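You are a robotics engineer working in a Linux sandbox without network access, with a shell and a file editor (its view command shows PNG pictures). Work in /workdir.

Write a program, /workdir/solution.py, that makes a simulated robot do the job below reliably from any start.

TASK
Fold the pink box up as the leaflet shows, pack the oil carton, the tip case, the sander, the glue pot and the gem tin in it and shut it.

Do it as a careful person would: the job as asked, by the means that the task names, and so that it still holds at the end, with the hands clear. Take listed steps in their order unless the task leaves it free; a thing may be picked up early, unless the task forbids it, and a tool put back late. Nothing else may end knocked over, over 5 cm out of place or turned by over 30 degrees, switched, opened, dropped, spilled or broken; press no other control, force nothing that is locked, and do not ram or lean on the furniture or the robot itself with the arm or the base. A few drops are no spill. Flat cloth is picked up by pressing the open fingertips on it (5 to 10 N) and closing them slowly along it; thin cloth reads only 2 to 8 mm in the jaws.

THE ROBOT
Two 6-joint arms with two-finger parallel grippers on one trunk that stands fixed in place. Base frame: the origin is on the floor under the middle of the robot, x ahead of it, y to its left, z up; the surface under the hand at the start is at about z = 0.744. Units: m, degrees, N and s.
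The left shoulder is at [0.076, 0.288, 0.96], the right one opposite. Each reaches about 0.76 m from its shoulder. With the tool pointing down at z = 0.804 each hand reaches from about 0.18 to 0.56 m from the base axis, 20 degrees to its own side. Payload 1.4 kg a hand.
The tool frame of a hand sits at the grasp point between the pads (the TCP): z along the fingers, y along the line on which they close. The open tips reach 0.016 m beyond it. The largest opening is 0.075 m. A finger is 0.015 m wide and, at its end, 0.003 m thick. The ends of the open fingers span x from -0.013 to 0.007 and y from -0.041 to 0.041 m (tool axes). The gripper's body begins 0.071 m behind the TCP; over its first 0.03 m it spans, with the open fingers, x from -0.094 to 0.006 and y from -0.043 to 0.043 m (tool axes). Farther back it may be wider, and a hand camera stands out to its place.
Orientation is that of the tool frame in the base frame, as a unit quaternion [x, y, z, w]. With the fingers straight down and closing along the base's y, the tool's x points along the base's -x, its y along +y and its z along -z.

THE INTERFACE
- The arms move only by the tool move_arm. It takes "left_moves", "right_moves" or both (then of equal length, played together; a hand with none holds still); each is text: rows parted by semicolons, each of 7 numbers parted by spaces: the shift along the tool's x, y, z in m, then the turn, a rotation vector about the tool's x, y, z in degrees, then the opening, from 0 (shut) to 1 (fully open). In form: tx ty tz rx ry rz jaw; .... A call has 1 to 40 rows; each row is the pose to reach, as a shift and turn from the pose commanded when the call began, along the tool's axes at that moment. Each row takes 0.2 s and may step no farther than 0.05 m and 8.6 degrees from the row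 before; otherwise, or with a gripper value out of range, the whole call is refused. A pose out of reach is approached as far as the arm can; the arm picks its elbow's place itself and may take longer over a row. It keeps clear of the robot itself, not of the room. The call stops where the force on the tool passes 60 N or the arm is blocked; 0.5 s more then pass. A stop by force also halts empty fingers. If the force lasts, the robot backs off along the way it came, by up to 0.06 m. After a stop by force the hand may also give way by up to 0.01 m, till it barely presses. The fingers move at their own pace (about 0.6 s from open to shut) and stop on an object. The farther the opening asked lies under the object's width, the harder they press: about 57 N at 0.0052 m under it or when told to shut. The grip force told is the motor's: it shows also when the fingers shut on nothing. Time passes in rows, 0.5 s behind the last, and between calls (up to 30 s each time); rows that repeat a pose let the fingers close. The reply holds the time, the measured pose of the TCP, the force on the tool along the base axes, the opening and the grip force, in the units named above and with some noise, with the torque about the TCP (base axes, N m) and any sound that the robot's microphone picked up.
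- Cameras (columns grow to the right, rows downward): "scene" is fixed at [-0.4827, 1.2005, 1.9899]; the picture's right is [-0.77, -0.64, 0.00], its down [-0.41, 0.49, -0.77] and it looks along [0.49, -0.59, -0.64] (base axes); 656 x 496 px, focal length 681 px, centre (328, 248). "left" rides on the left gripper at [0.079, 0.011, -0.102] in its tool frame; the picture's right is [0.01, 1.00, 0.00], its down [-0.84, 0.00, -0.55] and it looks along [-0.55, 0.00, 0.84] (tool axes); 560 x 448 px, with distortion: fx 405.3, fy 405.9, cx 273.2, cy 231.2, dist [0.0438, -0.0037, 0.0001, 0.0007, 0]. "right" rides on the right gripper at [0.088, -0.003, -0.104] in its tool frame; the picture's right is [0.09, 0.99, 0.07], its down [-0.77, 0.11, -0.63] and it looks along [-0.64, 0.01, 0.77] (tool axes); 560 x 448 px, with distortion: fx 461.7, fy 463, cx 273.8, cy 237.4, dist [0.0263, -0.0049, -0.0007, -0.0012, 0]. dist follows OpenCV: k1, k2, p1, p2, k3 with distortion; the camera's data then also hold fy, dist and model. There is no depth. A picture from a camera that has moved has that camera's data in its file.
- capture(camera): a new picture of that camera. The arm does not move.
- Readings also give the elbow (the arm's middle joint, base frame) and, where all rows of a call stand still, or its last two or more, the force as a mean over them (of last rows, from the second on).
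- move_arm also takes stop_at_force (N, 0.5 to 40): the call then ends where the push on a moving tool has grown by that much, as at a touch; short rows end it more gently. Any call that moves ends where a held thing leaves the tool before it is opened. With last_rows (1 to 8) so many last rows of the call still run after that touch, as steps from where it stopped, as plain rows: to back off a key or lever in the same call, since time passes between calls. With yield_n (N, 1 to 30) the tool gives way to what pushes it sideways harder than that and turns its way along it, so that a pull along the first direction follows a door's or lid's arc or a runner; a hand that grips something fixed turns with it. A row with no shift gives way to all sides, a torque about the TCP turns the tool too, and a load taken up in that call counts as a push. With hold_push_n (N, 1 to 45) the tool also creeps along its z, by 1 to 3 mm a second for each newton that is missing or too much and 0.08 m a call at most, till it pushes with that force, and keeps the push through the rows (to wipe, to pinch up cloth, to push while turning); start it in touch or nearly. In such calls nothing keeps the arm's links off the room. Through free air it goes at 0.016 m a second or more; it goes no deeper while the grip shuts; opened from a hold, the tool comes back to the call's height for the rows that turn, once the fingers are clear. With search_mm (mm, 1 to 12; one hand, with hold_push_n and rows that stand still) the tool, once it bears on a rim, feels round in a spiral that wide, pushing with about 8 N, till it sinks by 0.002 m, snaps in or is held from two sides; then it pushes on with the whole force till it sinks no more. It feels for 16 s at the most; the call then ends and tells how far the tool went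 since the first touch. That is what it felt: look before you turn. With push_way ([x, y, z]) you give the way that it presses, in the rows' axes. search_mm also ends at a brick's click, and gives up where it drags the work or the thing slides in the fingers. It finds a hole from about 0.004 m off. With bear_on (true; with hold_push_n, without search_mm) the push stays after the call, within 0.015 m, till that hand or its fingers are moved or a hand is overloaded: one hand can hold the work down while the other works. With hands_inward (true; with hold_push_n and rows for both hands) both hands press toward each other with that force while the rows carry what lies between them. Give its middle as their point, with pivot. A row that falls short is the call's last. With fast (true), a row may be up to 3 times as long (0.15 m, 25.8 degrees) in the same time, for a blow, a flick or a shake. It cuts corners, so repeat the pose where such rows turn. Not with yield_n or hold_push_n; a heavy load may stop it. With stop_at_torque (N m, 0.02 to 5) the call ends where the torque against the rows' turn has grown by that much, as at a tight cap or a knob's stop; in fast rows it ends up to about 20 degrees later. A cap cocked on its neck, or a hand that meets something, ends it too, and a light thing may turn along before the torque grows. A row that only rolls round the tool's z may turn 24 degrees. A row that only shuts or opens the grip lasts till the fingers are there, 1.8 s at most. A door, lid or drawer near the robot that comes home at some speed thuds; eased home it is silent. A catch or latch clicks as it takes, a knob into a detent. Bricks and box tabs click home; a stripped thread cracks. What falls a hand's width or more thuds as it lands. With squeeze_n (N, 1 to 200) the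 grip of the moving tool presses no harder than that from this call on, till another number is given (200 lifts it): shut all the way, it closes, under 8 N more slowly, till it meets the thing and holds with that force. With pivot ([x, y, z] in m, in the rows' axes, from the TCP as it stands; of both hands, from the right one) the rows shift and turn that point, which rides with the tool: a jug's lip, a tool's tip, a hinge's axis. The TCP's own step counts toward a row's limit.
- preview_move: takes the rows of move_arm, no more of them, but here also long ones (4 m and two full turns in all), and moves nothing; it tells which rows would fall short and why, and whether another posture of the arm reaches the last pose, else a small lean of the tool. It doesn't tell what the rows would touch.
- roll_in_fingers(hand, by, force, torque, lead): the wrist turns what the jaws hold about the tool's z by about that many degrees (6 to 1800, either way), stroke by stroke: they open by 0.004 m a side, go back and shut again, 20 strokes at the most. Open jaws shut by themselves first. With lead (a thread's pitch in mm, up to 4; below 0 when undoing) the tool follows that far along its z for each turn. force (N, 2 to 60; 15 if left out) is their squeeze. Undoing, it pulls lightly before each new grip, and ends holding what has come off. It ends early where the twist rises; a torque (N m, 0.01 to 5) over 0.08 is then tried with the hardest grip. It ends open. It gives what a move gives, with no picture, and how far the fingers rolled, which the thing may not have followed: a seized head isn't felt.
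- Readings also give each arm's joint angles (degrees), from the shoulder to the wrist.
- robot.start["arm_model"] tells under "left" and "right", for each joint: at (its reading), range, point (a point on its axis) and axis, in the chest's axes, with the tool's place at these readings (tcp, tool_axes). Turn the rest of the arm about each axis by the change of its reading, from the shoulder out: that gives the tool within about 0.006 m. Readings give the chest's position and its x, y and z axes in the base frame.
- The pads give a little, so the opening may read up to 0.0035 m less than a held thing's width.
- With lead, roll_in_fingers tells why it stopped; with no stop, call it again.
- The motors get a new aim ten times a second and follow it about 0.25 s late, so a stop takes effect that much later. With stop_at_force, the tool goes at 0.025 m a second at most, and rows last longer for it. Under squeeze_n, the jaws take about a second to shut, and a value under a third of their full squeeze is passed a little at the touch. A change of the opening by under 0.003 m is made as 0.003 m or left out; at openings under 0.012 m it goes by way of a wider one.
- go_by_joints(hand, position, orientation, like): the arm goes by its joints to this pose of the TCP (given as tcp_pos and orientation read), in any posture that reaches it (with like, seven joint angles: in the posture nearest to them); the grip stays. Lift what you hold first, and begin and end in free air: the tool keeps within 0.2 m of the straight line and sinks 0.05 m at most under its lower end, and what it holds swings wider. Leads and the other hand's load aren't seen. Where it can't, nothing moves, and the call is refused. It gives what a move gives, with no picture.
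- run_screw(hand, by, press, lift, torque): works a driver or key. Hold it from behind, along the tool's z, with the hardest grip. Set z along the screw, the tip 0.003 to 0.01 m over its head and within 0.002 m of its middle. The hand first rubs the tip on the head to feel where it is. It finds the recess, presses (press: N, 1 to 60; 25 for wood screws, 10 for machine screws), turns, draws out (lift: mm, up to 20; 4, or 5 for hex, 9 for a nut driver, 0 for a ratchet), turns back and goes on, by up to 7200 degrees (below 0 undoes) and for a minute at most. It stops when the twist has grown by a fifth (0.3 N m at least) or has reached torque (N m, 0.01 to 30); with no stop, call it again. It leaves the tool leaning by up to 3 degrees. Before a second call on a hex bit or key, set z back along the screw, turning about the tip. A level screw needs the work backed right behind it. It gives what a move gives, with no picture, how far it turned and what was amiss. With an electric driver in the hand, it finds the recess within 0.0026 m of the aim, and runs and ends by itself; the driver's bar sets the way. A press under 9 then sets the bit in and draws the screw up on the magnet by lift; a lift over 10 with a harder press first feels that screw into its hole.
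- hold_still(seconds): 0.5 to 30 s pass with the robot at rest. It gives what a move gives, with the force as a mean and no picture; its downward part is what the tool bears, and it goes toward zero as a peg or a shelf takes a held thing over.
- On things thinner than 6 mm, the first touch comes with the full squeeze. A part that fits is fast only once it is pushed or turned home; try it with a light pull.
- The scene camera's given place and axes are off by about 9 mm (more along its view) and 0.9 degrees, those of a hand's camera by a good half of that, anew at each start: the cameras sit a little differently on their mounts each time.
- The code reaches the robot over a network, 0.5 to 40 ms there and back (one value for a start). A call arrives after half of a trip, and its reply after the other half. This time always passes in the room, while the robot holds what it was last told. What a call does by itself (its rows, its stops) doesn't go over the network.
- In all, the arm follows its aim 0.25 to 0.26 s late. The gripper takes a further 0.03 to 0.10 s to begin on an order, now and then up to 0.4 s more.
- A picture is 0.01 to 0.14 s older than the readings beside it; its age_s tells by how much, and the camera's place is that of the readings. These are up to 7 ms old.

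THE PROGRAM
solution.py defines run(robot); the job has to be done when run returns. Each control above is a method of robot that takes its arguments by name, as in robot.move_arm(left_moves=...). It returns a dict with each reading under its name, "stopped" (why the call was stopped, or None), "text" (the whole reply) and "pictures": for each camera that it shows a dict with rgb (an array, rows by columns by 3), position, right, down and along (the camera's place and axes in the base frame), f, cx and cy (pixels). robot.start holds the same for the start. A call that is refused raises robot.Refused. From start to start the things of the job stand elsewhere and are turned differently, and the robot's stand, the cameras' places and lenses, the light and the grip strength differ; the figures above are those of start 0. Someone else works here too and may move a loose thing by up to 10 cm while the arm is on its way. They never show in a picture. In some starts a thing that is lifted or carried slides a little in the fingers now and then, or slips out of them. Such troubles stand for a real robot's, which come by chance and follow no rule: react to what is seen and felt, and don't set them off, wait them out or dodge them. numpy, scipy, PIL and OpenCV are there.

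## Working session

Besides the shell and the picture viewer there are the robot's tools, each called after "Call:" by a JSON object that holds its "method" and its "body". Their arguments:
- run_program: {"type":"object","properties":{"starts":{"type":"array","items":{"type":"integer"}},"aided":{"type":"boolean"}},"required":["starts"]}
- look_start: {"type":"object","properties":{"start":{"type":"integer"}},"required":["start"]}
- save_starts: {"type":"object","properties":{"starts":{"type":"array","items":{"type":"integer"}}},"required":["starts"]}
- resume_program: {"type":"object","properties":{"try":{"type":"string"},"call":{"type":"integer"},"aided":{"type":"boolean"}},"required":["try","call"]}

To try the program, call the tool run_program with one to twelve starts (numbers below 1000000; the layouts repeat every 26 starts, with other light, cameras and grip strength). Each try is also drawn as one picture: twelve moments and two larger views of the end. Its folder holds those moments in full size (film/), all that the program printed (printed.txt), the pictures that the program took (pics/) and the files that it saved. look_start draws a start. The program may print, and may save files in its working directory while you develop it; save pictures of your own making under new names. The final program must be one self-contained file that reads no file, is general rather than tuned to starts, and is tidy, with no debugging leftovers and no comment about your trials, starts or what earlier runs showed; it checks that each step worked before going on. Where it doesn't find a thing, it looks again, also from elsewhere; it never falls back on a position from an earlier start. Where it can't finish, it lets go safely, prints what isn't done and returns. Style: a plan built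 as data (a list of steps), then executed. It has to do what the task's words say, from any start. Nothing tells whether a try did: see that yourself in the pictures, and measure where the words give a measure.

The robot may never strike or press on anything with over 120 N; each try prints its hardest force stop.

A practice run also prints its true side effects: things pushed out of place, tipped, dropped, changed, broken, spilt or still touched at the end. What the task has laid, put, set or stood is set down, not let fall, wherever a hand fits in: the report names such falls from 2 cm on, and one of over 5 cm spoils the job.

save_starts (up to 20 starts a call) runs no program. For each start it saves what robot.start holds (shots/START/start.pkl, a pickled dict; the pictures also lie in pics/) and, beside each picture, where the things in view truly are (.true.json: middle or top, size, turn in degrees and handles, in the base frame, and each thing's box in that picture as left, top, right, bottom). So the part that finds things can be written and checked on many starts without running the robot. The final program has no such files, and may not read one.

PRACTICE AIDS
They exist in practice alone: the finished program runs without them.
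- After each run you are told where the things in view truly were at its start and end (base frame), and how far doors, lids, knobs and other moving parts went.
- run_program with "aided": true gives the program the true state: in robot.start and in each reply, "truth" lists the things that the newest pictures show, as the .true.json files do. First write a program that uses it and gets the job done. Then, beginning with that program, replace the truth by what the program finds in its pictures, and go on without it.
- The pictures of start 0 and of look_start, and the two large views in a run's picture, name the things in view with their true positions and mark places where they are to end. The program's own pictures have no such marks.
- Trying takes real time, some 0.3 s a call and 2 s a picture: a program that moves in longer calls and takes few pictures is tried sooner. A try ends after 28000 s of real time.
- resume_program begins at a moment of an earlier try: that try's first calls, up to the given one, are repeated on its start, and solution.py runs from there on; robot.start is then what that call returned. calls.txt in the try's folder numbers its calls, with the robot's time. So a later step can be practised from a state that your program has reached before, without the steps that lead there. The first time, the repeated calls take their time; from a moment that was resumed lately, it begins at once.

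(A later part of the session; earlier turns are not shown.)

```bash
cd /workdir; cat src/a_head.py src/c_rig.py src/e_plan.py src/j_job.py src/z_run.py
```

```text
"""Fold the pink mailer box as its leaflet shows, pack the five goods and shut the lid."""
import re
from contextlib import contextmanager, suppress
from copy import copy
from dataclasses import dataclass, field, replace
from functools import cached_property, partial
from itertools import cycle, islice, repeat

import cv2
import numpy as np
from scipy.linalg import block_diag
from scipy.ndimage import map_coordinates
from scipy.optimize import approx_fprime, least_squares
from scipy.spatial.transform import Rotation

HANDS = ("left", "right")
OTHER = {"left": "right", "right": "left"}
SIGN = {"left": 1, "right": -1}
X, Y, Z = np.eye(3)
DOWN = np.diag([-1.0, 1.0, -1.0])
TIP = np.array([-0.003, 0.0, 0.016])  # middle of the fingertips, tool axes
OPENING = 0.075
TABLE = 0.744  # nominal height; the cameras measure it


class Failed(Exception):
    """A step could not be brought to its end."""


def rot(axis, degrees):
    """Rotation matrix about a unit axis; an array of angles gives a stack of them."""
    a = np.radians(np.asarray(degrees, float))[..., None, None]
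    k = np.cross(np.eye(3), axis)
    return np.eye(3) + np.sin(a) * k + (1 - np.cos(a)) * (k @ k)


def rotvec(matrix):
    return Rotation.from_matrix(matrix).as_rotvec()


def unrotvec(vector):
    return Rotation.from_rotvec(vector).as_matrix()


def unit(vectors):
    return vectors / (np.linalg.norm(vectors, axis=-1, keepdims=True) + 1e-12)


def grid(*ranges):
    """Every combination of the ranges' values, as one flat array for each range."""
    return [values.ravel() for values in np.meshgrid(*ranges, indexing="ij")]


def wrap(degrees, period=360):
    return (degrees + period / 2) % period - period / 2


def heading(vector):
    return np.degrees(np.arctan2(vector[1], vector[0]))


def attitude(azimuth, tilt, roll=0):
    """Tool axes with the fingers tilted from straight down toward an azimuth, then rolled."""
    return rot(Z, azimuth) @ rot(Y, -np.asarray(tilt)) @ rot(Z, roll) @ DOWN


@dataclass
class Aim:
    """Where a point of the tool is to be, and the force with which it is to push there.

    While a move is being chosen, places and axes are stacks: one entry for each candidate."""

    at: np.ndarray
    axes: np.ndarray
    jaw: float = 0.0
    force: np.ndarray = field(default_factory=lambda: np.zeros(3))
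    point: np.ndarray = field(default_factory=TIP.copy)

    def about(self, point):
        return replace(self, at=self.at + self.axes @ (point - self.point), point=point)

    def shifted(self, by):
        return replace(self, at=self.at + by, force=np.zeros(3))

    def carried(self, old, new):
        """The same aim at a box that has since been moved."""
        turn = rot(Z, new.turn - old.turn)
        return replace(self, at=new.origin + (self.at - old.origin) @ turn.T, axes=turn @ self.axes)

    def pick(self, index):
        return replace(self, at=self.at[index] if self.at.ndim > 1 else self.at, axes=self.axes[index])

    @property
    def pose(self):
        return self.at - self.axes @ self.point, self.axes


class Rig:
    """Both arms, commanded by aims in the base frame."""

    FRICTION = np.array([0.1, 0.5, 0.25, 0.3, 0.2, 0.3])  # degrees by which a joint trails

    def __init__(self, robot):
        self.robot, self.reply = robot, robot.start
        self.arm = {h: Arm(robot.start, h) for h in HANDS}
        self.offset = {h: np.zeros(6) for h in HANDS}  # true joint angles less their readings
        self.sent = {h: self.reading(h) for h in HANDS}
        self.lead = {h: np.zeros(6) for h in HANDS}
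        self.aim = {h: Aim(self.where(h), self.axes(h), 1.0) for h in HANDS}
        self.squeeze, self.clicks = 200, 0
        self.adrift = False  # after a stop, the poses that the robot counts from are known only roughly

    def reading(self, hand):
        return (np.array(self.reply[hand + "_tcp_pos"]),
                Rotation.from_quat(self.reply[hand + "_orientation"]).as_matrix())

    def joints(self, hand):
        arm, (tcp, axes) = self.arm[hand], self.reading(hand)
        q = arm.inverse(tcp + arm.shift, axes)[0]
        return q + arm.sag(q)

    def axes(self, hand):
        return self.arm[hand].forward(self.joints(hand) + self.offset[hand])[1]

    def where(self, hand, point=TIP):
        tcp, axes = self.arm[hand].forward(self.joints(hand) + self.offset[hand])
        return tcp + axes @ point

    def gap(self, hand):
        return self.reply[hand + "_gripper_width"]

    def course(self, hand, first, last, rows):
        """Poses to command on the straight way between two aims."""
        arm, first = self.arm[hand], first.about(last.point)
        s = np.linspace(0, 1, rows + 1)[:, None]
        at = first.at + s * (last.at - first.at)
        axes = first.axes @ unrotvec(s * rotvec(first.axes.T @ last.axes))
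        q = arm.inverse(at - axes @ last.point, axes)[0]
        return self.command(hand, q, arm.strain(q, at, first.force + s * (last.force - first.force)),
                            first.jaw + s[:, 0] * (last.jaw - first.jaw))

    def command(self, hand, q, strain, jaws):
        """Poses to command so that the joints, soft and with friction, pass through these angles."""
        steps, q = np.diff(q, axis=0), (q + strain)[1:]
        for k, step in enumerate(steps):
            self.lead[hand] = np.clip(self.lead[hand] + 2 * step, -self.FRICTION, self.FRICTION)
            q[k] += self.lead[hand]
        return list(zip(*self.commanded(hand, q), jaws[1:]))

    def commanded(self, hand, q):
        """The pose to ask for, so that the joints' aims are truly these angles."""
        arm = self.arm[hand]
        q = q - arm.sag(q) - self.offset[hand]
        tcp, axes = arm.forward(np.clip(q, arm.limits[:, 0] + 0.5, arm.limits[:, 1] - 0.5))
        return tcp - arm.shift, axes

    def travel(self, route, aims):
        """Take the arms through rows of joint angles (left, then right) to these aims."""
        if self.adrift:
            self.anchor()
        poses = {h: self.command(h, route[:, HANDS.index(h)], 0, [a.jaw] * len(route)) for h, a in aims.items()}
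        self.aim.update(aims)
        self.send(poses)

    def move(self, aims, speed=0.08, rows=1):
        """Take each hand through its aim or list of aims, in at least so many rows for each."""
        ways = {h: a if isinstance(a, list) else [a] for h, a in aims.items()}
        poses = {h: [] for h in ways}
        for k in range(max(map(len, ways.values()))):
            ends = {h: way[min(k, len(way) - 1)] for h, way in ways.items()}
            need = [rows]
            for h, end in ends.items():
                now = self.aim[h].about(end.point)
                need += [np.linalg.norm(end.at - now.at) / (0.2 * speed),
                         np.degrees(np.linalg.norm(rotvec(now.axes.T @ end.axes))) / 7.5,
                         np.linalg.norm(end.force - now.force) / 5]
            for h, end in ends.items():
                poses[h] += self.course(h, self.aim[h], end, int(np.ceil(max(need))))
                self.aim[h] = end
        self.send(poses)

    def settle(self, hand, aims, speed=0.06):
        """Go through these aims, set off by as much as the hand is now off its aim. Returns them as sent."""
        miss = self.aim[hand].at - self.where(hand, self.aim[hand].point)
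        aims = [replace(aim, at=aim.at + miss) for aim in aims]
        self.move({hand: aims}, speed, 3)
        return aims

    def insist(self, hand, aims):
        """Go through these aims, pushing harder or softer till the hand truly gets to each."""
        extra, most = np.zeros(3), np.array([5, 5, 18])
        for aim in aims:
            for _ in range(9):
                self.move({hand: replace(aim, force=aim.force + extra)}, 0.06, 3)
                miss = aim.at - self.where(hand, aim.point)
                extra = np.clip(extra + miss * [150, 150, 300 if miss[2] < 0 else 150], -most, most)
                if abs(miss).max() < 0.004:
                    break

    def spell(self, hand, poses):
        """Rows of text for poses; the rotation vectors run on smoothly beyond half a turn."""
        (origin, axes), last, rows = self.sent[hand], np.zeros(3), []
        for place, turned, jaw in poses:
            turn = np.degrees(rotvec(axes.T @ turned))
            last = min(turn, turn - 360 * turn / max(np.linalg.norm(turn), 1e-9), key=lambda t: np.linalg.norm(t - last))
            rows.append(" ".join(f"{v:.5f}" for v in (*(place - origin) @ axes, *last, jaw)))
        return "; ".join(rows)

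    def allows(self, route, ways):
        """Whether the robot's own check lets the arms take this route and then these ways."""
        moves = {}
        for h, way in ways.items():
            q = [*route[np.linspace(1, len(route) - 1, 14).astype(int), HANDS.index(h)], *map(self.arm[h].led, way)]
            moves[h + "_moves"] = self.spell(h, [(*self.commanded(h, row), way[0].jaw) for row in q])
        try:
            return "fall short" not in self.robot.preview_move(**moves)["text"]
        except self.robot.Refused:
            return False

    def send(self, poses):
        """Play commanded poses, split so that no row and no call is too long."""
        count = max(map(len, poses.values()))
        rows, before = [], dict(self.sent)
        for row in zip(*(poses.get(h, [(*self.sent[h], self.aim[h].jaw)] * count) for h in HANDS)):
            row = dict(zip(HANDS, row))
            steps = {h: (p - before[h][0], rotvec(before[h][1].T @ r)) for h, (p, r, _) in row.items()}
            parts = 1 + int(max(max(np.linalg.norm(d) / 0.049, np.degrees(np.linalg.norm(t)) / 8.4)
                                for d, t in steps.values()))
            for s in np.arange(1, parts + 1) / parts:
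                rows.append({h: (before[h][0] + s * d, before[h][1] @ unrotvec(s * t), row[h][2])
                             for h, (d, t) in steps.items()})
            before = row
        for k in range(0, len(rows), 40):
            moves = {h + "_moves": self.spell(h, [row[h] for row in rows[k:k + 40]]) for h in HANDS}
            self.reply = self.robot.move_arm(**moves, squeeze_n=self.squeeze)
            self.sent = {h: pose[:2] for h, pose in rows[k:k + 40][-1].items()}
            self.clicks += self.reply["text"].count("click")
            if self.reply["stopped"] or "out of reach" in self.reply["text"]:
                return self.carry_on(rows[k:])

    def carry_on(self, rows):
        """After a call that ended early: go on if only the card has left the fingers."""
        why = self.reply["stopped"] or "a pose was out of reach"
        harmless = re.search(r"row (\d+).*left the tool", why)
        self.sent, self.adrift = {h: self.reading(h) for h in HANDS}, True
        if not harmless:
            self.relax()
            raise Failed(why)
        self.send({h: [row[h] for row in rows[int(harmless[1]) - 1:]] for h in HANDS})

    def anchor(self):
        """Command the last poses outright."""
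        with suppress(self.robot.Refused):
            for h, (place, axes) in self.sent.items():
                self.reply = self.robot.go_by_joints(hand=h, position=place.tolist(), like=self.reply[h + "_joint angles"],
                                                     orientation=Rotation.from_matrix(axes).as_quat().tolist())
            self.adrift = False

    def relax(self):
        """Command both hands to where they are."""
        self.sent = {h: self.reading(h) for h in HANDS}
        self.aim = {h: Aim(self.where(h), self.axes(h), min(self.gap(h) / OPENING, 1)) for h in HANDS}
        self.anchor()

    def wait(self, seconds):
        self.reply = self.robot.hold_still(seconds=seconds)


@dataclass
class Stroke:
    """Candidates for one hand's way: its aims, what each candidate costs, and the panels it may touch."""

    hand: str
    aims: list
    cost: np.ndarray
    touches: tuple = ()
    margin: float = 0.0  # room to leave beyond the usual
    boxes: list = ()  # states of the box to keep clear of, in place of those of the move


def shortfall(room, wanted):
    """Penalty that is 0 with the wanted room, 1 with none, and grows fast beyond."""
    lack = np.maximum(1 - room / wanted, 0)
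    return lack ** 2 + 4 * np.maximum(lack - 0.8, 0)


class Planner:
    """Chooses poses and routes that keep the arms clear of each other, the box and the room."""

    BODY = [Block(np.eye(3), np.zeros(3), np.array(low), np.array(high)) for low, high in (
        ((-0.13, -0.4, 0.86), (0.14, 0.4, 0.93)), ((-0.08, -0.08, 0), (0.08, 0.08, 1.8)),
        ((0, 0.25, 0.92), (0.17, 0.35, 1.05)), ((0, -0.35, 0.92), (0.17, -0.25, 1.05)))]
    USABLE = 6.0  # highest cost of a way that may be taken
    WANTED = np.where(np.arange(len(Arm.RADII)) < Arm.FINGERS, 0.008, 0.02)

    def __init__(self, rig):
        self.rig, self.obstacles, self.table = rig, {}, TABLE
        self.random = np.random.default_rng(0)

    def clearance(self, balls, box, touches=()):
        """Free room around each ball."""
        room = balls[..., 2] - self.table
        for name in touches:
            room = np.minimum(room, (box.slab(name) if name in PANELS else self.obstacles[name]).distance(balls))
        if touches:
            room[..., Arm.RADII < 0.009] = 1
        for block in (*self.BODY, *(b for n, b in self.obstacles.items() if n not in touches),
                      *(box.slab(name) for name in PANELS if name not in touches)):
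            room = np.minimum(room, block.distance(balls))
        return room - Arm.RADII

    @staticmethod
    def gap(first, second):
        """Least room between two arms' balls."""
        big = (Arm.RADII > 0.007) | (Arm.RADII < 0.0035)
        a, b, radii = first[..., big, :], second[..., big, :], Arm.RADII[big]
        squares = (a * a).sum(-1)[..., None] + (b * b).sum(-1)[..., None, :] - 2 * a @ np.swapaxes(b, -1, -2)
        return (np.sqrt(np.abs(squares)) - radii[:, None] - radii).min((-1, -2))

    def rate(self, stroke, boxes, keep):
        """The best candidates of a stroke: index, cost, and the balls as they stand and as commanded."""
        arm = self.rig.arm[stroke.hand]
        q, room = map(np.array, zip(*(arm.inverse(*aim.pose) for aim in stroke.aims)))
        cost = stroke.cost + shortfall(room.min(0), 10) + (((q[0] - self.rig.joints(stroke.hand)) / 500) ** 2).sum(1)
        best = np.argsort(cost + 0.3 * self.random.random(len(cost)))[:np.clip((cost < cost.min() + 2).sum(), keep, 800)]
        cost, worst, balls = cost[best], 0, []
        for joints, aim, box in zip(q[:, best], (aim.pick(best) for aim in stroke.aims), stroke.boxes or boxes):
            led = joints + arm.strain(joints, aim.at, aim.force) - self.rig.offset[stroke.hand]
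            balls.append([arm.balls(joints, aim.jaw), arm.balls(led, aim.jaw) - arm.shift])
            ends = np.minimum(led - arm.limits[:, 0], arm.limits[:, 1] - led).min(-1)
            body = np.min([block.distance(balls[-1][1]) - Arm.RADII for block in self.BODY], (0, 2))
            near = shortfall(self.clearance(balls[-1][0], box, stroke.touches), self.WANTED + stroke.margin).max(-1)
            worst = np.maximum(worst, near + shortfall(ends, 4) + shortfall(body, 0.03))
        order = np.argsort(cost + worst)[:keep]
        return best[order], (cost + worst)[order], np.moveaxis(np.array(balls, np.float32), 2, 0)[order]

    def ranking(self, boxes, strokes):
        """Costs and ways of the usable pairs of two strokes' candidates, the best first."""
        index, cost, balls = self.rate(strokes[0], boxes, 12)
        if cost[0] > self.USABLE:
            return
        others, extra, beside = self.rate(strokes[1], boxes, 120)
        total, checked = cost[:, None] + extra + 0.15, set()
        while total.min() < self.USABLE:
            i, k = np.unravel_index(total.argmin(), total.shape)
            if i in checked:
                yield total[i, k], {s.hand: [aim.pick(n) for aim in s.aims] for s, n in zip(strokes, (index[i], others[k]))}
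                total[i] = total[:, k] = np.inf
            else:
                gaps = self.gap(balls[i], beside).min(1) - [0, 0.012]
                total[i] += shortfall(gaps, np.array([0.035, 0.018])).max(-1) - 0.15
                checked.add(i)

    def crowding(self, box, poses, front):
        """Penalty for the box at poses (x, y, heading) near other things or over the table's edge."""
        places = np.concatenate([poses[..., :2], np.full_like(poses[..., :1], box.origin[2])], -1)
        rim = (box.rim - box.origin) @ rot(Z, box.turn - poses[..., 2]) + places[..., None, :]
        room = np.min([block.distance(rim).min(-1) for block in self.obstacles.values()], 0)
        return shortfall(room, 0.03) + shortfall(poses[..., 0] - front - 0.04, 0.03)

    def path(self, box, goal, front):
        """States of the box on a free way over the table, and how much worse that is than its ends."""
        ends = np.array([[*b.origin[:2], b.turn] for b in (box, goal)])
        s = np.linspace(0, 1, 9)[:, None]
        bulges = np.c_[tuple(grid((0, -0.03, 0.03, -0.06), (0, -0.03, 0.03), (0, -12, 12)))]
        poses = ends[0] + s * (ends[1] - ends[0]) + 4 * s * (1 - s) * bulges[:, None]
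        bad = self.crowding(box, poses, front)
        price = bad.max(1) - bad[:, [0, -1]].max(1)
        best = np.argmin(price + np.abs(bulges) @ [2, 2, 0.005])
        return [box.moved(*pose) for pose in poses[best]], price[best]

    def stations(self, box, wish, front):
        """Free places for the box, spreading out from the wished one. It can be turned only by a standing side."""
        turns = range(-60, 81, 10) if box.standing else [box.turn]
        poses = np.c_[tuple(grid(np.arange(0.3, 0.53, 0.02), np.arange(0, 0.31, 0.02), turns))]
        bad, scale = self.crowding(box, poses, front), np.array([0.04, 0.07, 20])
        score = np.linalg.norm((poses - wish) / scale, axis=1) + 4 * bad + 100 * (bad > 0.7)
        for _ in range(16):
            best = np.argmin(score)
            if score[best] < 100 and self.path(box, box.moved(*poses[best]), front)[1] < 1.5:
                yield box.moved(*poses[best])
            score += 3 * np.exp(-(((poses - poses[best]) / scale) ** 2).sum(1))

    def route(self, aims, box):
        """Rows of joint angles that take the hands to these aims through free air."""
        rig = self.rig
        ends = np.array([[rig.arm[h].inverse(*a.get(h, rig.aim[h]).pose)[0] for h in HANDS] for a in ({}, aims)])
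        moving = np.ptp(ends, axis=0).max(1, keepdims=True) > 0

        def curve(bulges, count):
            s = np.linspace(0, 1, count)[:, None, None]
            bulge = (1 - s) * bulges[:, :1] + s * bulges[:, 1:]
            return ends[0] + s * (ends[1] - ends[0]) + 4 * s * (1 - s) * bulge

        def price(bulges):
            q = curve(bulges, 26)
            balls = [rig.arm[h].balls(q[:, :, k], max(rig.aim[h].jaw, aims.get(h, rig.aim[h]).jaw))
                     for k, h in enumerate(HANDS)]
            bad = shortfall(self.gap(*balls), 0.04)
            for k, h in enumerate(HANDS):
                if h in aims:
                    low, high = rig.arm[h].limits.T
                    bad += shortfall(np.minimum(q[:, :, k] - low, high - q[:, :, k]).min(-1), 5)
                    bad += shortfall(self.clearance(balls[k], box).min(-1), 0.025)
            return np.maximum(bad - bad[:, [0, -1]].max(1, keepdims=True), 0).sum(1)

        best, spread = np.zeros((1, 2, 2, 6)), 16
        for _ in range(6 if price(best)[0] > 0.02 else 0):
            tries = best + spread * moving * self.random.normal(size=(60, 2, 2, 6)) * np.linspace(0, 1, 60)[:, None, None, None]
            best, spread = tries[[np.argmin(price(tries) + (tries ** 2).sum((1, 2, 3)) / 2e4)]], spread * 0.8
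        fine = curve(best, 200)[0]
        way = np.r_[0, np.cumsum((np.abs(np.diff(fine, axis=0)) / [6, 7, 7, 8, 8, 8]).max((1, 2)))]
        eased = (1 - np.cos(np.linspace(0, np.pi, int(way[-1] * 1.2) + 4))) / 2
        return fine[np.minimum(np.searchsorted(way, eased * way[-1]), 199)], price(best)[0]


class Job:
    """What is known of the work, and the doings that all steps share."""

    def __init__(self, robot):
        self.rig = Rig(robot)
        self.eyes, self.planner = Eyes(self.rig), Planner(self.rig)
        self.box = Box(np.array([0.4, 0.15, TABLE]), 0)  # where to look first
        self.front = None  # the table reaches at least this near to the robot
        self.goods = {}  # where each thing to pack was last seen
        self.packed = {}  # where each packed thing lies, in the box's own axes
        self.achieved = set()

    @property
    def loose(self):
        """The creases that are bent, and not locked by the front wall's tabs."""
        locked = LOCKED if "front wall" in self.achieved else ()
        return [name for name, angle in self.box.angles.items() if abs(angle) > 3 and name not in locked]

    def choose(self, boxes, strokes):
        """Cost, route and ways of the best pair of candidates that the robot's own check allows."""
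        for cost, ways in islice(self.planner.ranking(boxes, strokes), 7):
            route, price = self.planner.route({h: way[0] for h, way in ways.items()}, boxes[0])
            if price < 2 and self.rig.allows(route, ways):
                return cost, route, ways
        return np.inf, None, None

    def engage(self, choice):
        """Bring the hands to the beginnings of the chosen ways."""
        _, route, ways = choice
        if not ways:
            raise Failed("the hands find no room")
        self.rig.travel(route, {h: way[0] for h, way in ways.items()})
        return next(iter(ways)), *ways.values()

    def cheapest(self, drafts):
        return min((self.choose(*draft) for draft in drafts), key=lambda choice: choice[0])

    def viewer(self, hand, target, count=1, swing=0, dip=60):
        return viewing(hand, self.eyes.mount[hand], target, swing - 50 * SIGN[hand], count, dip)

    def pictures(self, targets, swing=0, dip=60):
        self.engage(self.choose([self.box], [self.viewer(h, target, 1, swing, dip) for h, target in zip(HANDS, targets)]))
        return [self.eyes.take(camera) for camera in Eyes.CAMERAS]

    def adopt(self, box, share):
        if share > Eyes.ENOUGH:
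            self.box, self.planner.table = box, box.origin[2] - CARD / 2
        return share > Eyes.ENOUGH

    def look(self, *creases):
        """Find the box's place and the angles of these creases, from elsewhere if need be."""
        views, middles = [], [self.box.place(name, PANELS[name].outline.mean(0)) for name in creases]
        for swing in (0, 30, -30):
            views += self.pictures([np.mean([self.box.rim.mean(0), *middles * 3], 0)] * 2, swing)
            box = self.eyes.search(views, self.eyes.relocate(views[-3:], self.box) if swing else self.box, creases)
            if self.adopt(*self.eyes.fit(views, box, sorted({*creases, *self.loose}))):
                return
        raise Failed("the box is not to be made out")

    def glance(self, *creases):
        """Follow a small shift of the box and the folding of these creases, with the hands where they are."""
        views, box = [self.eyes.take(camera) for camera in Eyes.CAMERAS], self.box
        for name in creases:
            box = self.eyes.scan(views, box, name)
        if not self.adopt(*self.eyes.fit(views, box, sorted({*creases, *self.loose}), (20, 12, 8, 5, 3))):
            raise Failed("the box is not where it was")
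        if np.abs(self.box.rim - box.rim).max() > 0.04:
            raise Failed("the box has moved")

    def stand(self, draft, station):
        """Choose how to do a move. If it can't be done well here, first shift the box toward the station."""
        choice = self.cheapest(draft(self.box, h) for h in HANDS)
        least, goal = choice[0] - 0.5, None
        for count, box in enumerate(self.planner.stations(self.box, station, self.front) if least > 0.5 else ()):
            cost = self.cheapest(draft(box, h) for h in HANDS)[0]
            if cost < least:
                least, goal = cost, box
            if least < 0.6 + 0.1 * count:
                break
        if goal:
            self.shift(goal)
            return self.cheapest(draft(self.box, h) for h in HANDS)
        return choice

    def shift(self, goal):
        """Move the box: by a side if one stands, else with fingertips on its floor."""
        path = self.planner.path(self.box, goal, self.front)[0]
        boxes = [path[0]] * 2 + path + [path[-1]] * 2
        strokes = [gripping(h, boxes, side_grip(side), [0.45] * 2 + [0] * len(path) + [0.45] * 2)
                   for h in HANDS for side in self.box.standing]
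        hand, way, _ = self.engage(self.cheapest(
            (boxes, [stroke, self.viewer(OTHER[stroke.hand], self.box.origin, len(boxes))])
            for stroke in strokes or [sliding(h, boxes) for h in HANDS]))
        self.rig.move({hand: way[1:3]}, rows=4)
        self.rig.move({hand: [aim.shifted(0.004 * Z) if strokes else aim for aim in way[2:-2]]}, 0.06)
        self.rig.move({hand: way[-3:]}, rows=3)
        self.box = goal
        self.look()

    @contextmanager
    def holding(self, draft, station):
        """One hand holds the box while the other does a move. Gives that hand, its way and the holder's.

        The draft makes the box's states and both hands' strokes from a box and the working hand."""
        hand, way, hold = self.engage(self.stand(draft, station))
        planned = self.box
        self.rig.move({OTHER[hand]: hold[1:4]}, 0.06, 4)
        self.glance()
        way, hold = ([aim.carried(planned, self.box) for aim in aims] for aims in (way, hold))
        yield hand, way, hold
        self.rig.move({OTHER[hand]: hold[2::-1]}, rows=3)

    def let_go(self):
        """Open what grips and draw both hands back along their fingers."""
        rig = self.rig
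        rig.relax()
        rig.squeeze, top = 200, self.box.rim[:, 2].max() + 0.03
        opened = {h: replace(aim, jaw=min(1, aim.jaw + 0.25)) for h, aim in rig.aim.items()}
        with suppress(Failed):
            rig.move(opened, rows=3)
            rig.move({h: backed(aim, 0.06 * (aim.at[2] < top)) for h, aim in opened.items()})
        rig.relax()

    def expect(self, hand, least, most, complaint):
        if not least < self.rig.gap(hand) < most:
            raise Failed(complaint)

    def recover(self, subject):
        self.let_go()
        with suppress(Failed):
            if self.front is not None:
                self.look(*FRONT if subject in FRONT else {subject} & set(PANELS))


@dataclass
class Step:
    """An attempt on a subject; it is repeated until it reports that it has worked."""

    title: str
    attempt: callable
    subject: str
    tries: int = 7


PLAN = [
    Step("find the", survey, "blank"),
    Step("prise up the side on the", catch_early, "right"),
    *(Step("fold up the", fold_side, f"{side} side") for side in HANDS),
    *(Step("fold in the", fold_ear, f"{side} {end} ear") for side in HANDS[::-1] for end in ("front", "back")),
    Step("fold and lock the", fold_front, "front wall"),
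    Step("raise the", fold_back, "back wall"),
    *(Step("fold in the", fold_wing, f"{side} wing") for side in HANDS),
    Step("fold in the", fold_flap, "flap"),
    *(Step("pack the", pack, name, 12) for name in GOODS),
    Step("shut the", shut_lid, "lid"),
]


def carry_out(job, step):
    for _ in range(step.tries):
        try:
            if step.subject in job.achieved or step.attempt(job, step.subject):
                job.achieved.add(step.subject)
                return True
        except (Failed, job.rig.robot.Refused) as trouble:
            print(f"{step.subject}: {trouble}")
            job.recover(step.subject)
    return False


def run(robot):
    job = Job(robot)
    for number, step in enumerate(PLAN):
        if not carry_out(job, step):
            job.let_go()
            print("Not done:", "; ".join(f"{step.title} {step.subject}" for step in PLAN[number:]))
            return
    print("The box is folded, packed and shut.")
```

```bash
cd /workdir; cat src/m_shut.py; cat src/i_strokes.py; cat src/f_view.py | head -70
```

```text
SHUT = {"back wall": 88, "lid": 92, "flap": 88}


def on_lid(opening, along, above=0, push=(0, 0), gap=45, slant=30):
    """The inner fingertip on the lid, at a distance from its crease; the outer one hangs before the flap."""
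    back, down = rot(Z, -opening)[:2, 0], -rot(Z, -opening)[:2, 1]
    return Row((153.2, 48.3) - along * back - (above + 1.5) * down, slant - opening, gap, push @ np.array([back, down]), 1)


def tuck_draft(box, hand):
    """One hand swings the lid over and then backs the box up. The other stops the box from sliding,
    then takes the lid over and tucks the flap in."""
    def swing(angles, push=0, off=4):
        place, normal = riding(angles, [48.3, 25], off)
        return Row(place, 42, 0, push * normal)

    def stop(place, push=0):
        return Row(place, 42, 0, (push, 0))

    wall, lid, flap = (box.angles[name] for name in (*BACK, "flap"))
    over, ajar = swing((90, 64), 5.5), min(180 - wall - lid, 23)
    moments = [  # back wall, lid and flap; the hand behind; the hand in front
        ((wall, lid, flap), swing((wall, lid), off=45), stop((-45, 75))),
        ((wall, lid, flap), swing((wall, lid), off=15), stop((-15, 25))),
        ((wall, lid, flap), swing((wall, lid)), stop((-4, 25))),
        ((65, 47, flap), swing((65, 47), 2), stop((-4, 25), 1)),
        ((80, 53, flap), swing((80, 53), 3.5), stop((-4, 25), 1.5)),
        ((90, 70, flap), over, stop((-4, 25), 1)),
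        ((90, 70, flap), over, stop((-40, 60))),
        ((90, 70, flap), over, on_lid(23, 150, 45, slant=40)),
        ((90, 70, flap), over, on_lid(23, 126, 20, slant=35)),
        ((90, 70, flap), over, on_lid(ajar, 126)),
        ((86, 72, flap), stop((-15, 70)), on_lid(ajar, 126)),
        ((86, 72, flap), stop((-17, 36)), on_lid(ajar, 126)),
        ((86, 72, flap), stop((-7, 36)), on_lid(ajar, 115)),
        ((86, 72, 90), stop((-7, 36), 2.5), on_lid(ajar, 105, 0, (3.5, 0))),
        ((86, 72, 108), stop((-7, 36), 4), on_lid(ajar, 98, 1, (5, 0))),
        ((86, 84, 105), stop((-7, 36), 4), on_lid(10, 98, 1, (5, 0.5))),
        ((86, 84, 95), stop((-7, 36), 1.5), on_lid(10, 98, 0, (2, 1), 54, 23)),
        ((86, 84, 95), stop((-7, 36)), on_lid(9, 98, 0, (0, 1), 75, 16)),
        ((86, 90, 92), stop((-17, 36)), on_lid(3, 98, 0, (0, 3), 75, 12)),
        ((86, 90, 92), stop((-45, 75)), on_lid(3, 110, 60, gap=75, slant=20)),
    ]
    states, behind, before = zip(*moments)
    return [box.folded(dict(zip((*BACK, "flap"), state))) for state in states], [
        across(hand, box, "front wall", before, (*FRONT, *FRONT_EARS, "lid", "flap"), range(-30, 31, 10)),
        across(OTHER[hand], box, "back wall", behind, (*BACK, "left back ear", "right back ear"), range(-60, 61, 15), (-20, 0, 20))]


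def press_lid(job):
    """Ease the lid down till it is flush with the walls; the flap's friction keeps it there."""
    shut = job.box.folded(SHUT)
    hand, way, _ = job.engage(job.cheapest(
        ([shut] * 3, [pinning(h, shut, 3, 0, [(250, 0, 0)], "lid"), job.viewer(OTHER[h], shut.origin, 3)]) for h in HANDS))
    for push in range(12):
        job.rig.move({hand: replace(way[2].shifted(0.002 * Z), force=-push * Z)}, 0.04, 2)
        if job.rig.where(hand)[2] < way[2].at[2] + 0.003:
            break
    job.rig.move({hand: way[0]})
    job.box = shut


def shut_lid(job, _):
    def opening():
        return 180 - sum(job.box.angles[crease] for crease in BACK)

    if opening() > 12:
        hand, before, behind = job.engage(job.stand(tuck_draft, (0.38, 0.1, 60)))
        job.rig.move({hand: before, OTHER[hand]: behind}, 0.06, 4)
        job.box = job.box.folded(SHUT)
    else:
        press_lid(job)
    job.look(*BACK)
    return opening() < 2.5


LEANS = np.array([(azimuth, tilt) for tilt in (0, 10, 20, 30, 38, 45, 52, 58, 65, 72)
                  for azimuth in np.linspace(-180, 180, min(1 + tilt // 2, 18), endpoint=False)])
FRONT = ("front wall", "wall top", "inner wall")
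BACK = ("back wall", "lid")
FRONT_EARS = ("left front ear", "right front ear")
LOCKED = FRONT + FRONT_EARS + ("left side", "right side")


def leaning(lean, yaw):
    """Tool axes for an index into LEANS and a turn about the upright."""
    azimuth, tilt = LEANS[lean].T
    return attitude(azimuth, tilt, yaw - azimuth)


def backed(aim, distance=0.055):
    return aim.shifted(-distance * aim.axes[..., 2])


@dataclass
class Grip:
    """Places (flat coordinates, mm) at which to take a panel by its faces, and the fingers' headings in it."""

    panel: str
    spots: list
    way: float
    spread: float = 40
    touches: tuple = ()

    def candidates(self):
        spot, turn, flip = grid(range(len(self.spots)), np.arange(-self.spread, self.spread + 1, 10), (1, -1))
        z, y = rot(Z, self.way + turn) @ X, np.outer(flip, Z)
        return np.array(self.spots)[spot] / 1000, np.stack([np.cross(y, z), y, z], -1), (turn / 80) ** 2 + 0.03 * spot


def side_grip(side, places=(0, 15, -15)):
    return Grip(side + " side", [(u, SIGN[side] * 119, 0) for u in places], -90 * SIGN[side],
                touches=(side + " front ear", side + " back ear"))


def front_grip(hand):
    return Grip("front wall", [(-103, SIGN[hand] * v, 3) for v in (52, 30, 0)], 0, 60, FRONT + FRONT_EARS)


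def tab_grip(name):
    if name == "flap":
        return Grip(name, [(281, v, 0) for v in (0, 30, -30, 55, -55)], 180, 70, ("lid",))
    sign = SIGN[name.split()[0]]
    if "wing" in name:
        return Grip(name, [(230, sign * 117, 0)], -140 * sign, 50, ("lid",))
    return Grip(name, [(114 * PANELS[name].way[0], sign * 124, 0)], -90 * sign)


def gripping(hand, boxes, grip, jaws):
    """The fingers ride with a panel; they come and leave along themselves."""
    flat, local, cost = grip.candidates()
    aims = [Aim(box.place(grip.panel, flat), box.frame(grip.panel)[0] @ local, jaw) for box, jaw in zip(boxes, jaws)]
    for end in (0, -1):
        aims[end] = backed(aims[end]) if aims[end].jaw else aims[end]
    return Stroke(hand, aims, cost, (grip.panel, *grip.touches))


def clamping(hand, boxes, grip, weight):
    """Hold the box by a wall and bear down on it."""
    stroke = gripping(hand, boxes, grip, [0.45] * 2 + [0] * (len(boxes) - 2))
    stroke.aims[3:] = [replace(aim, force=-weight * Z) for aim in stroke.aims[3:]]
    return stroke


def pinning(hand, box, count, weight, spots, panel="floor"):
    """Press down on a level panel with shut fingertips."""
    spot, lean, yaw = grid(range(len(spots)), range(len(LEANS)), range(-180, 180, 30))
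    aim = Aim(box.place(panel, np.array(spots) / 1000)[spot] + CARD / 2 * Z, leaning(lean, yaw), 0, -weight * Z)
    aims = [aim.shifted(0.07 * Z), aim.shifted(0.012 * Z), replace(aim, force=-3 * Z)] + [aim] * (count - 3)
    below = [name for name in PANELS if box.frame(name)[0][2, 2] > 0.96 or panel == "lid"]
    return Stroke(hand, aims, 0.3 * (LEANS[lean, 1] / 100) ** 2, tuple(below))


def seating(hand, box):
    """Press on the double wall's inner edge, with the fingertips' ends lying across it."""
    stroke = pinning(hand, box, 4, 32, [(-132, SIGN[hand] * v, 0) for v in (40, 60, 80)], "wall top")
    askew = stroke.aims[0].axes[..., 1] @ box.frame("floor")[0][:, 0]
    return replace(stroke, cost=4 * stroke.cost + 3 * askew ** 2, touches=LOCKED)


def staying(hand, aim, count, touches):
    return Stroke(hand, [replace(aim, at=aim.at[None], axes=aim.axes[None])] * count, np.zeros(1), touches)


def propping(hand, box, leant, count, weight):
    """Pin the floor from where the gripper's body stops the lid, once that leans as in the second state."""
    stroke = pinning(hand, box, count, weight, [(0, v, 0) for v in (0, 30, -30)])
    (turn, shift), back, (tcp, axes) = leant.frame("lid"), box.frame("floor")[0][:, 0], stroke.aims[-1].pose
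    balls = (tcp[:, None] + Arm.GRIPPER[:, :3] @ np.swapaxes(axes, 1, 2) - shift) @ turn
    room = np.where(balls[..., 0] < 0.275, balls[..., 2] - Arm.GRIPPER[:, 3], 1).min(1) / -(back @ turn[:, 2])
    return replace(stroke, aims=[replace(aim, at=aim.at + np.outer(room, back)) for aim in stroke.aims], boxes=[box] * count,
                   cost=stroke.cost + ((room - 0.06) / 0.08) ** 2 + 100 * (room > 0.064))


def sliding(hand, boxes):
    """Open fingertips press on the flat blank and take it along."""
    azimuth, tilt, roll = grid(range(-180, 180, 10), (0, 10, 20, 30, 45), (0, 180))
    force = 4.5 * unit(boxes[-1].origin - boxes[0].origin) - 12 * Z
    aims = [Aim(box.place("floor", [0.04, 0, CARD / 2]), attitude(azimuth, tilt, roll), 1, force) for box in boxes]
    aims[2] = replace(aims[2], force=force * Z)
    for k, height in ((0, 0.07), (1, 0.012), (-2, 0.012), (-1, 0.07)):
        aims[k] = aims[k].shifted(height * Z)
    return Stroke(hand, aims, (tilt / 100) ** 2, tuple(PANELS))


def sweeping(hand, boxes, panel, spots, forces, gaps, turns=(0,), touches=()):
    """Shut fingers push on a panel's outer face, or stay a gap off it."""
    spot, lean, yaw, turn = grid(range(len(spots)), range(len(LEANS)), range(-180, 180, 20), turns)
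    flat, outline, (x, z, radius) = np.array(spots)[spot] / 1000, PANELS[panel].outline, Arm.FINGER.T
    balls = np.vstack([np.c_[x, side * (radius - 0.001), z] for side in (1, -1)]) - TIP
    aims, worst = [], 0
    for share, box, force, gap in zip(np.linspace(0, 1, len(boxes)), boxes, forces, gaps):
        frame, axes = box.frame(panel)[0], leaning(lean, yaw + share * turn)
        local = balls @ np.swapaxes(axes, 1, 2) @ frame + flat[:, None]
        over = ((local > outline.min(0) - 0.002) & (local < outline.max(0) + 0.002))[..., :2].all(-1)
        off = np.where(over, local[..., 2] + np.tile(radius, 2), 0).max(1) + CARD / 2
        aims.append(Aim(box.place(panel, flat - np.outer(off + gap, Z)), axes, 0, force * frame[:, 2]))
        worst = np.maximum(worst, off)
    return Stroke(hand, aims, (worst / 0.04) ** 2 + abs(turn) / 600 + 0.03 * spot, (panel, *touches))


def crimping(hand, boxes, grip, rows):
    """Open fingers astride a tab's parent push the tab over, then pinch both together.

    Each row: the room (mm) left to the tab and to the parent (none for the pinch), the push,
    and the turn by which the finger behind the parent leads."""
    name, panel, (flat, local, cost) = grip.panel, PANELS[grip.panel], grip.candidates()
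    flat = flat - np.outer((flat - panel.crease) @ panel.way, panel.way)
    z = np.arange(16, -44, -2)
    edges = (np.r_[np.c_[0 * z + 6, 0 * z, z], np.c_[0.82 * z - 21, 0 * z, z]] / 1000 - TIP) @ np.swapaxes(local, 1, 2)
    along, extent = (edges + flat[:, None]) @ panel.hinge, panel.outline @ panel.hinge
    lead, aims = np.where((along > extent.min()) & (along < extent.max()), edges @ panel.way, 1).min(1), []
    for box, (room, slack, push, turn) in zip(boxes, rows):
        frame, turned = box.frame(panel.parent)[0], rot(panel.hinge, -turn)
        inward, up = riding([box.angles[name]], [0.03], room / 1000 + CARD / 2)[0]
        gap = (up + CARD / 2 + slack / 1000) / turned[2, 2] if slack else 0
        at = flat - inward * panel.way + (up if gap else CARD) * Z - (np.outer(lead, panel.way) + gap / 2 * Z) @ turned.T
        halfway = frame @ unrotvec(rotvec(frame.T @ boxes[-5].frame(panel.parent)[0]) / 2)  # spares the wrist
        aims.append(Aim(box.place(panel.parent, at), halfway @ turned @ local, (gap or 0.022) / OPENING, -push * frame @ panel.way))
    aims[0], aims[-1] = backed(aims[0]), backed(aims[-1])
    return Stroke(hand, aims, cost, (name, panel.parent))


def riding(angles, lengths, off=1.5):
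    """Side view of a chain of folded panels: the place behind its end, and the way that folds it further."""
    totals = np.radians(np.cumsum(angles))
    normal = np.array([np.sin(totals[-1]), np.cos(totals[-1])])
    return np.array([-np.cos(totals), np.sin(totals)]) @ lengths - off * normal, normal


@dataclass
class Row:
    """A fingertip's place (mm) and push (N), inward and up from one of the floor's creases."""

    place: tuple
    tilt: float
    gap: float = 0
    push: tuple = (0, 0)
    finger: int = -1  # -1 for the outer one, 1 for the inner


def across(hand, box, name, rows, touches, leans, yaws=(0,), places=(0,)):
    """The hand works square to one of the floor's creases, with the jaws opening across it."""
    along, lean, yaw, flip = grid(places, leans, yaws, (90, -90))
    frame, aims = rot(Z, box.turn + heading(-PANELS[name].way)), []
    for row in rows:
        axes = frame @ rot(Z, yaw) @ rot(Y, -row.tilt) @ rot(X, lean) @ rot(Z, flip) @ DOWN
        at = box.place("floor", PANELS[name].crease) + np.outer(along, frame[:, 1]) + frame[:, ::2] @ row.place / 1000
        inner = axes[..., 1] * np.sign(axes[..., 1] @ frame[:, 0])[:, None]
        aims.append(Aim(at - inner * row.finger * row.gap / 2000, axes, row.gap / 1000 / OPENING, frame[:, ::2] @ row.push))
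    return Stroke(hand, aims, (lean / max(leans) / 2) ** 2 + (yaw / 40) ** 2 + (along / 0.08) ** 2, (name, "floor", *touches))


def picking(hand, good):
    """Open fingers come down astride a thing. From their first place the camera sees it."""
    choices = (range(0, 360, 20), (0,), (0,)) if good.round else ((0, 180), range(-12, 13, 6), (0, -12, 12))
    turn, roll, along, aside, lean = grid(*choices, (0, -4, 4), range(-20, 31, 10))
    frame, local = rot(Z, good.turn + turn), np.c_[along, aside, 9 + abs(roll) / 3 + abs(lean) / 10] / 1000
    aim = Aim(good.origin + np.einsum("nij,nj->ni", frame, local), frame @ rot(X, roll) @ rot(Y, lean) @ DOWN,
              (good.width + 0.019) / OPENING, point=TIP - [0.001, 0, 0.006])
    aims = [replace(aim.shifted(aim.axes @ [0.025, 0, -0.07]), jaw=1), aim.shifted(0.04 * Z), aim.shifted(0.022 * Z), aim]
    return Stroke(hand, aims, (lean / 100) ** 2 + (roll / 14) ** 2 + (along / 45) ** 2 + (aside / 15) ** 2, ("board", "floor"))


def packing(hand, good, box, slots):
    """Pick a thing up, lift it over the walls and lower it into one of these slots."""
    pick = picking(hand, good)
    index, slot, flip, tilt = grid(range(len(pick.cost)), range(len(slots)), (0, 180), (0, -10, 10))
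    aims, frame = [aim.pick(index) for aim in pick.aims], rot(Z, box.turn)
    grasp = aims[-1]
    turn = rot(Z, flip - heading(grasp.axes[..., 1].T))
    held = np.einsum("nij,nj->ni", turn, grasp.at - good.origin) * (1 - X)
    laid = Aim(box.place("floor", slots[slot] + held), frame @ turn @ grasp.axes @ rot(Y, tilt),
               (good.width + 0.012) / OPENING, point=grasp.point)
    aims += [backed(grasp, 0.085), laid.shifted(0.08 * Z), laid.shifted(0.025 * Z), laid]
    return replace(pick, aims=aims, cost=pick.cost[index] + (tilt / 18) ** 2)


def raking(hand, name, good, by):
    """Shut fingertips come down behind a thing and draw it along."""
    azimuth, tilt, roll = grid(range(-60, 61, 10), range(10, 61, 5), range(-90, 91, 15))
    behind = ((good.origin - good.corners) @ unit(by)).max() + 0.026
    aim = Aim(good.origin - behind * unit(by) + 0.008 * Z, attitude(heading(-by) + azimuth, tilt, roll))
    end = aim.shifted(by + 0.008 * unit(by))
    return Stroke(hand, [backed(aim.shifted(0.03 * Z), 0.04), aim.shifted(0.02 * Z), aim, end, end.shifted(0.05 * Z)],
                  (tilt / 60) ** 2 + (azimuth / 150) ** 2, ("board", name))


def viewing(hand, mount, target, azimuth, count=1, dip=60):
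    """The hand's camera looks down at a target, toward an azimuth if it can."""
    lean, yaw, distance = grid(range(len(LEANS)), range(-180, 180, 20), (0.3, 0.35, 0.4))
    axes = leaning(lean, yaw)
    sight = axes @ mount[1] @ unit(Z - 0.15 * Y)
    cost = ((sight - attitude(azimuth, 90 - dip)[:, 2]) ** 2).sum(1) + abs(distance - 0.35)
    return Stroke(hand, [Aim(target - sight * distance[:, None], axes, 1, point=mount[0])] * count, cost, margin=0.04)


def lineage(name):
    return [name, *lineage(PANELS[name].parent)] if name else []


class View:
    """A picture freed of distortion, with its camera's pose and the arm's readings at that moment."""

    def __init__(self, camera, picture, q):
        self.camera, self.q = camera, q
        self.focal = np.array([picture["f"], picture.get("fy", picture["f"])])
        self.centre = np.array([picture["cx"], picture["cy"]])
        matrix = np.vstack([np.c_[np.diag(self.focal), self.centre], Z])
        self.rgb = cv2.undistort(np.asarray(picture["rgb"], np.uint8), matrix, np.array(picture.get("dist", [0.0] * 5)))
        self.logs = np.log(cv2.GaussianBlur(self.rgb.astype(np.float32), (0, 0), 0.8) + 12)
        red, green, blue = self.logs.transpose(2, 0, 1)
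        self.pink = np.minimum((red + blue) / 2 - green, 0.7 * (red - green) + 0.02)
        self.free = np.zeros(self.pink.shape, np.uint8)  # 1 where no part of the robot is in the way
        self.free[9:-9, 9:-9] = 1
        self.place = self.axes = self.card = None

    def depths(self, points):
        return (points - self.place) @ self.axes[:, 2]

    def pixels(self, points):
        local = (points - self.place) @ self.axes
        return local[..., :2] / np.maximum(local[..., 2:], 0.01) * self.focal + self.centre

    def on_level(self, pixels, height):
        """Where the rays of these pixels come to a height."""
        rays = ((pixels - self.centre) / self.focal) @ self.axes[:, :2].T + self.axes[:, 2]
        return self.place + rays * (height - self.place[2]) / np.minimum(rays[..., 2:], -0.01)

    @staticmethod
    def sample(image, pixels, order=0):
        return map_coordinates(image, [pixels[..., 1], pixels[..., 0]], order=order)

    def hide(self, balls):
        """Leave out what an arm covers."""
        depths, middles, radii = self.depths(balls), self.pixels(balls), 1.15 * Arm.RADII + 0.003
        ring = rot(Z, np.arange(0, 360, 30))[:, :2, 0]
        for group in Arm.GROUPS:
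            rims = [middles[k] + ring * self.focal * radii[k] / depths[k] for k in group if depths[k] > 1.5 * radii[k]]
            if rims:
                cv2.fillConvexPoly(self.free, cv2.convexHull(np.vstack(rims).astype(np.int32)), 0)

    def face(self, box, name):
        """Offset from a panel's middle plane to the face that this camera sees."""
        turn, shift = box.frame(name)
        return np.sign((self.place - shift) @ turn[:, 2]) * CARD / 2 * Z

    def render(self, box, shrink=1):
        """Picture of the box: each face bears its panel's number, cut edges and the room 0."""
        def remoteness(name):
            covered = name == "floor" or "front ear" in name and box.angles["inner wall"] > 45
            return covered + np.linalg.norm(box.place(name, PANELS[name].outline.mean(0)) - self.place)

        image = np.zeros(np.array(self.pink.shape) // shrink, np.uint8)
        for name in sorted(PANELS, key=remoteness, reverse=True):
            (turn, shift), face, (ends, out) = box.frame(name), self.face(box, name), CUTS[name]
            ends = ends[(((self.place - shift) @ turn - ends[:, 0]) * out).sum(1) > 0]
            rims = np.concatenate([ends + face, ends[:, ::-1] - face], 1)
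            for shapes, number in ((rims, 0), ([PANELS[name].outline + face], list(PANELS).index(name) + 1)):
                corners = (self.pixels(box.place(name, shapes)) + 0.5) / shrink - 0.5
                cv2.fillPoly(image, list((corners * 16).astype(np.int32)), number, shift=4)
        return image

    def from_above(self, image, xs, ys, height):
        """What a picture shows of a level plane: one row for each x, one column for each y."""
```

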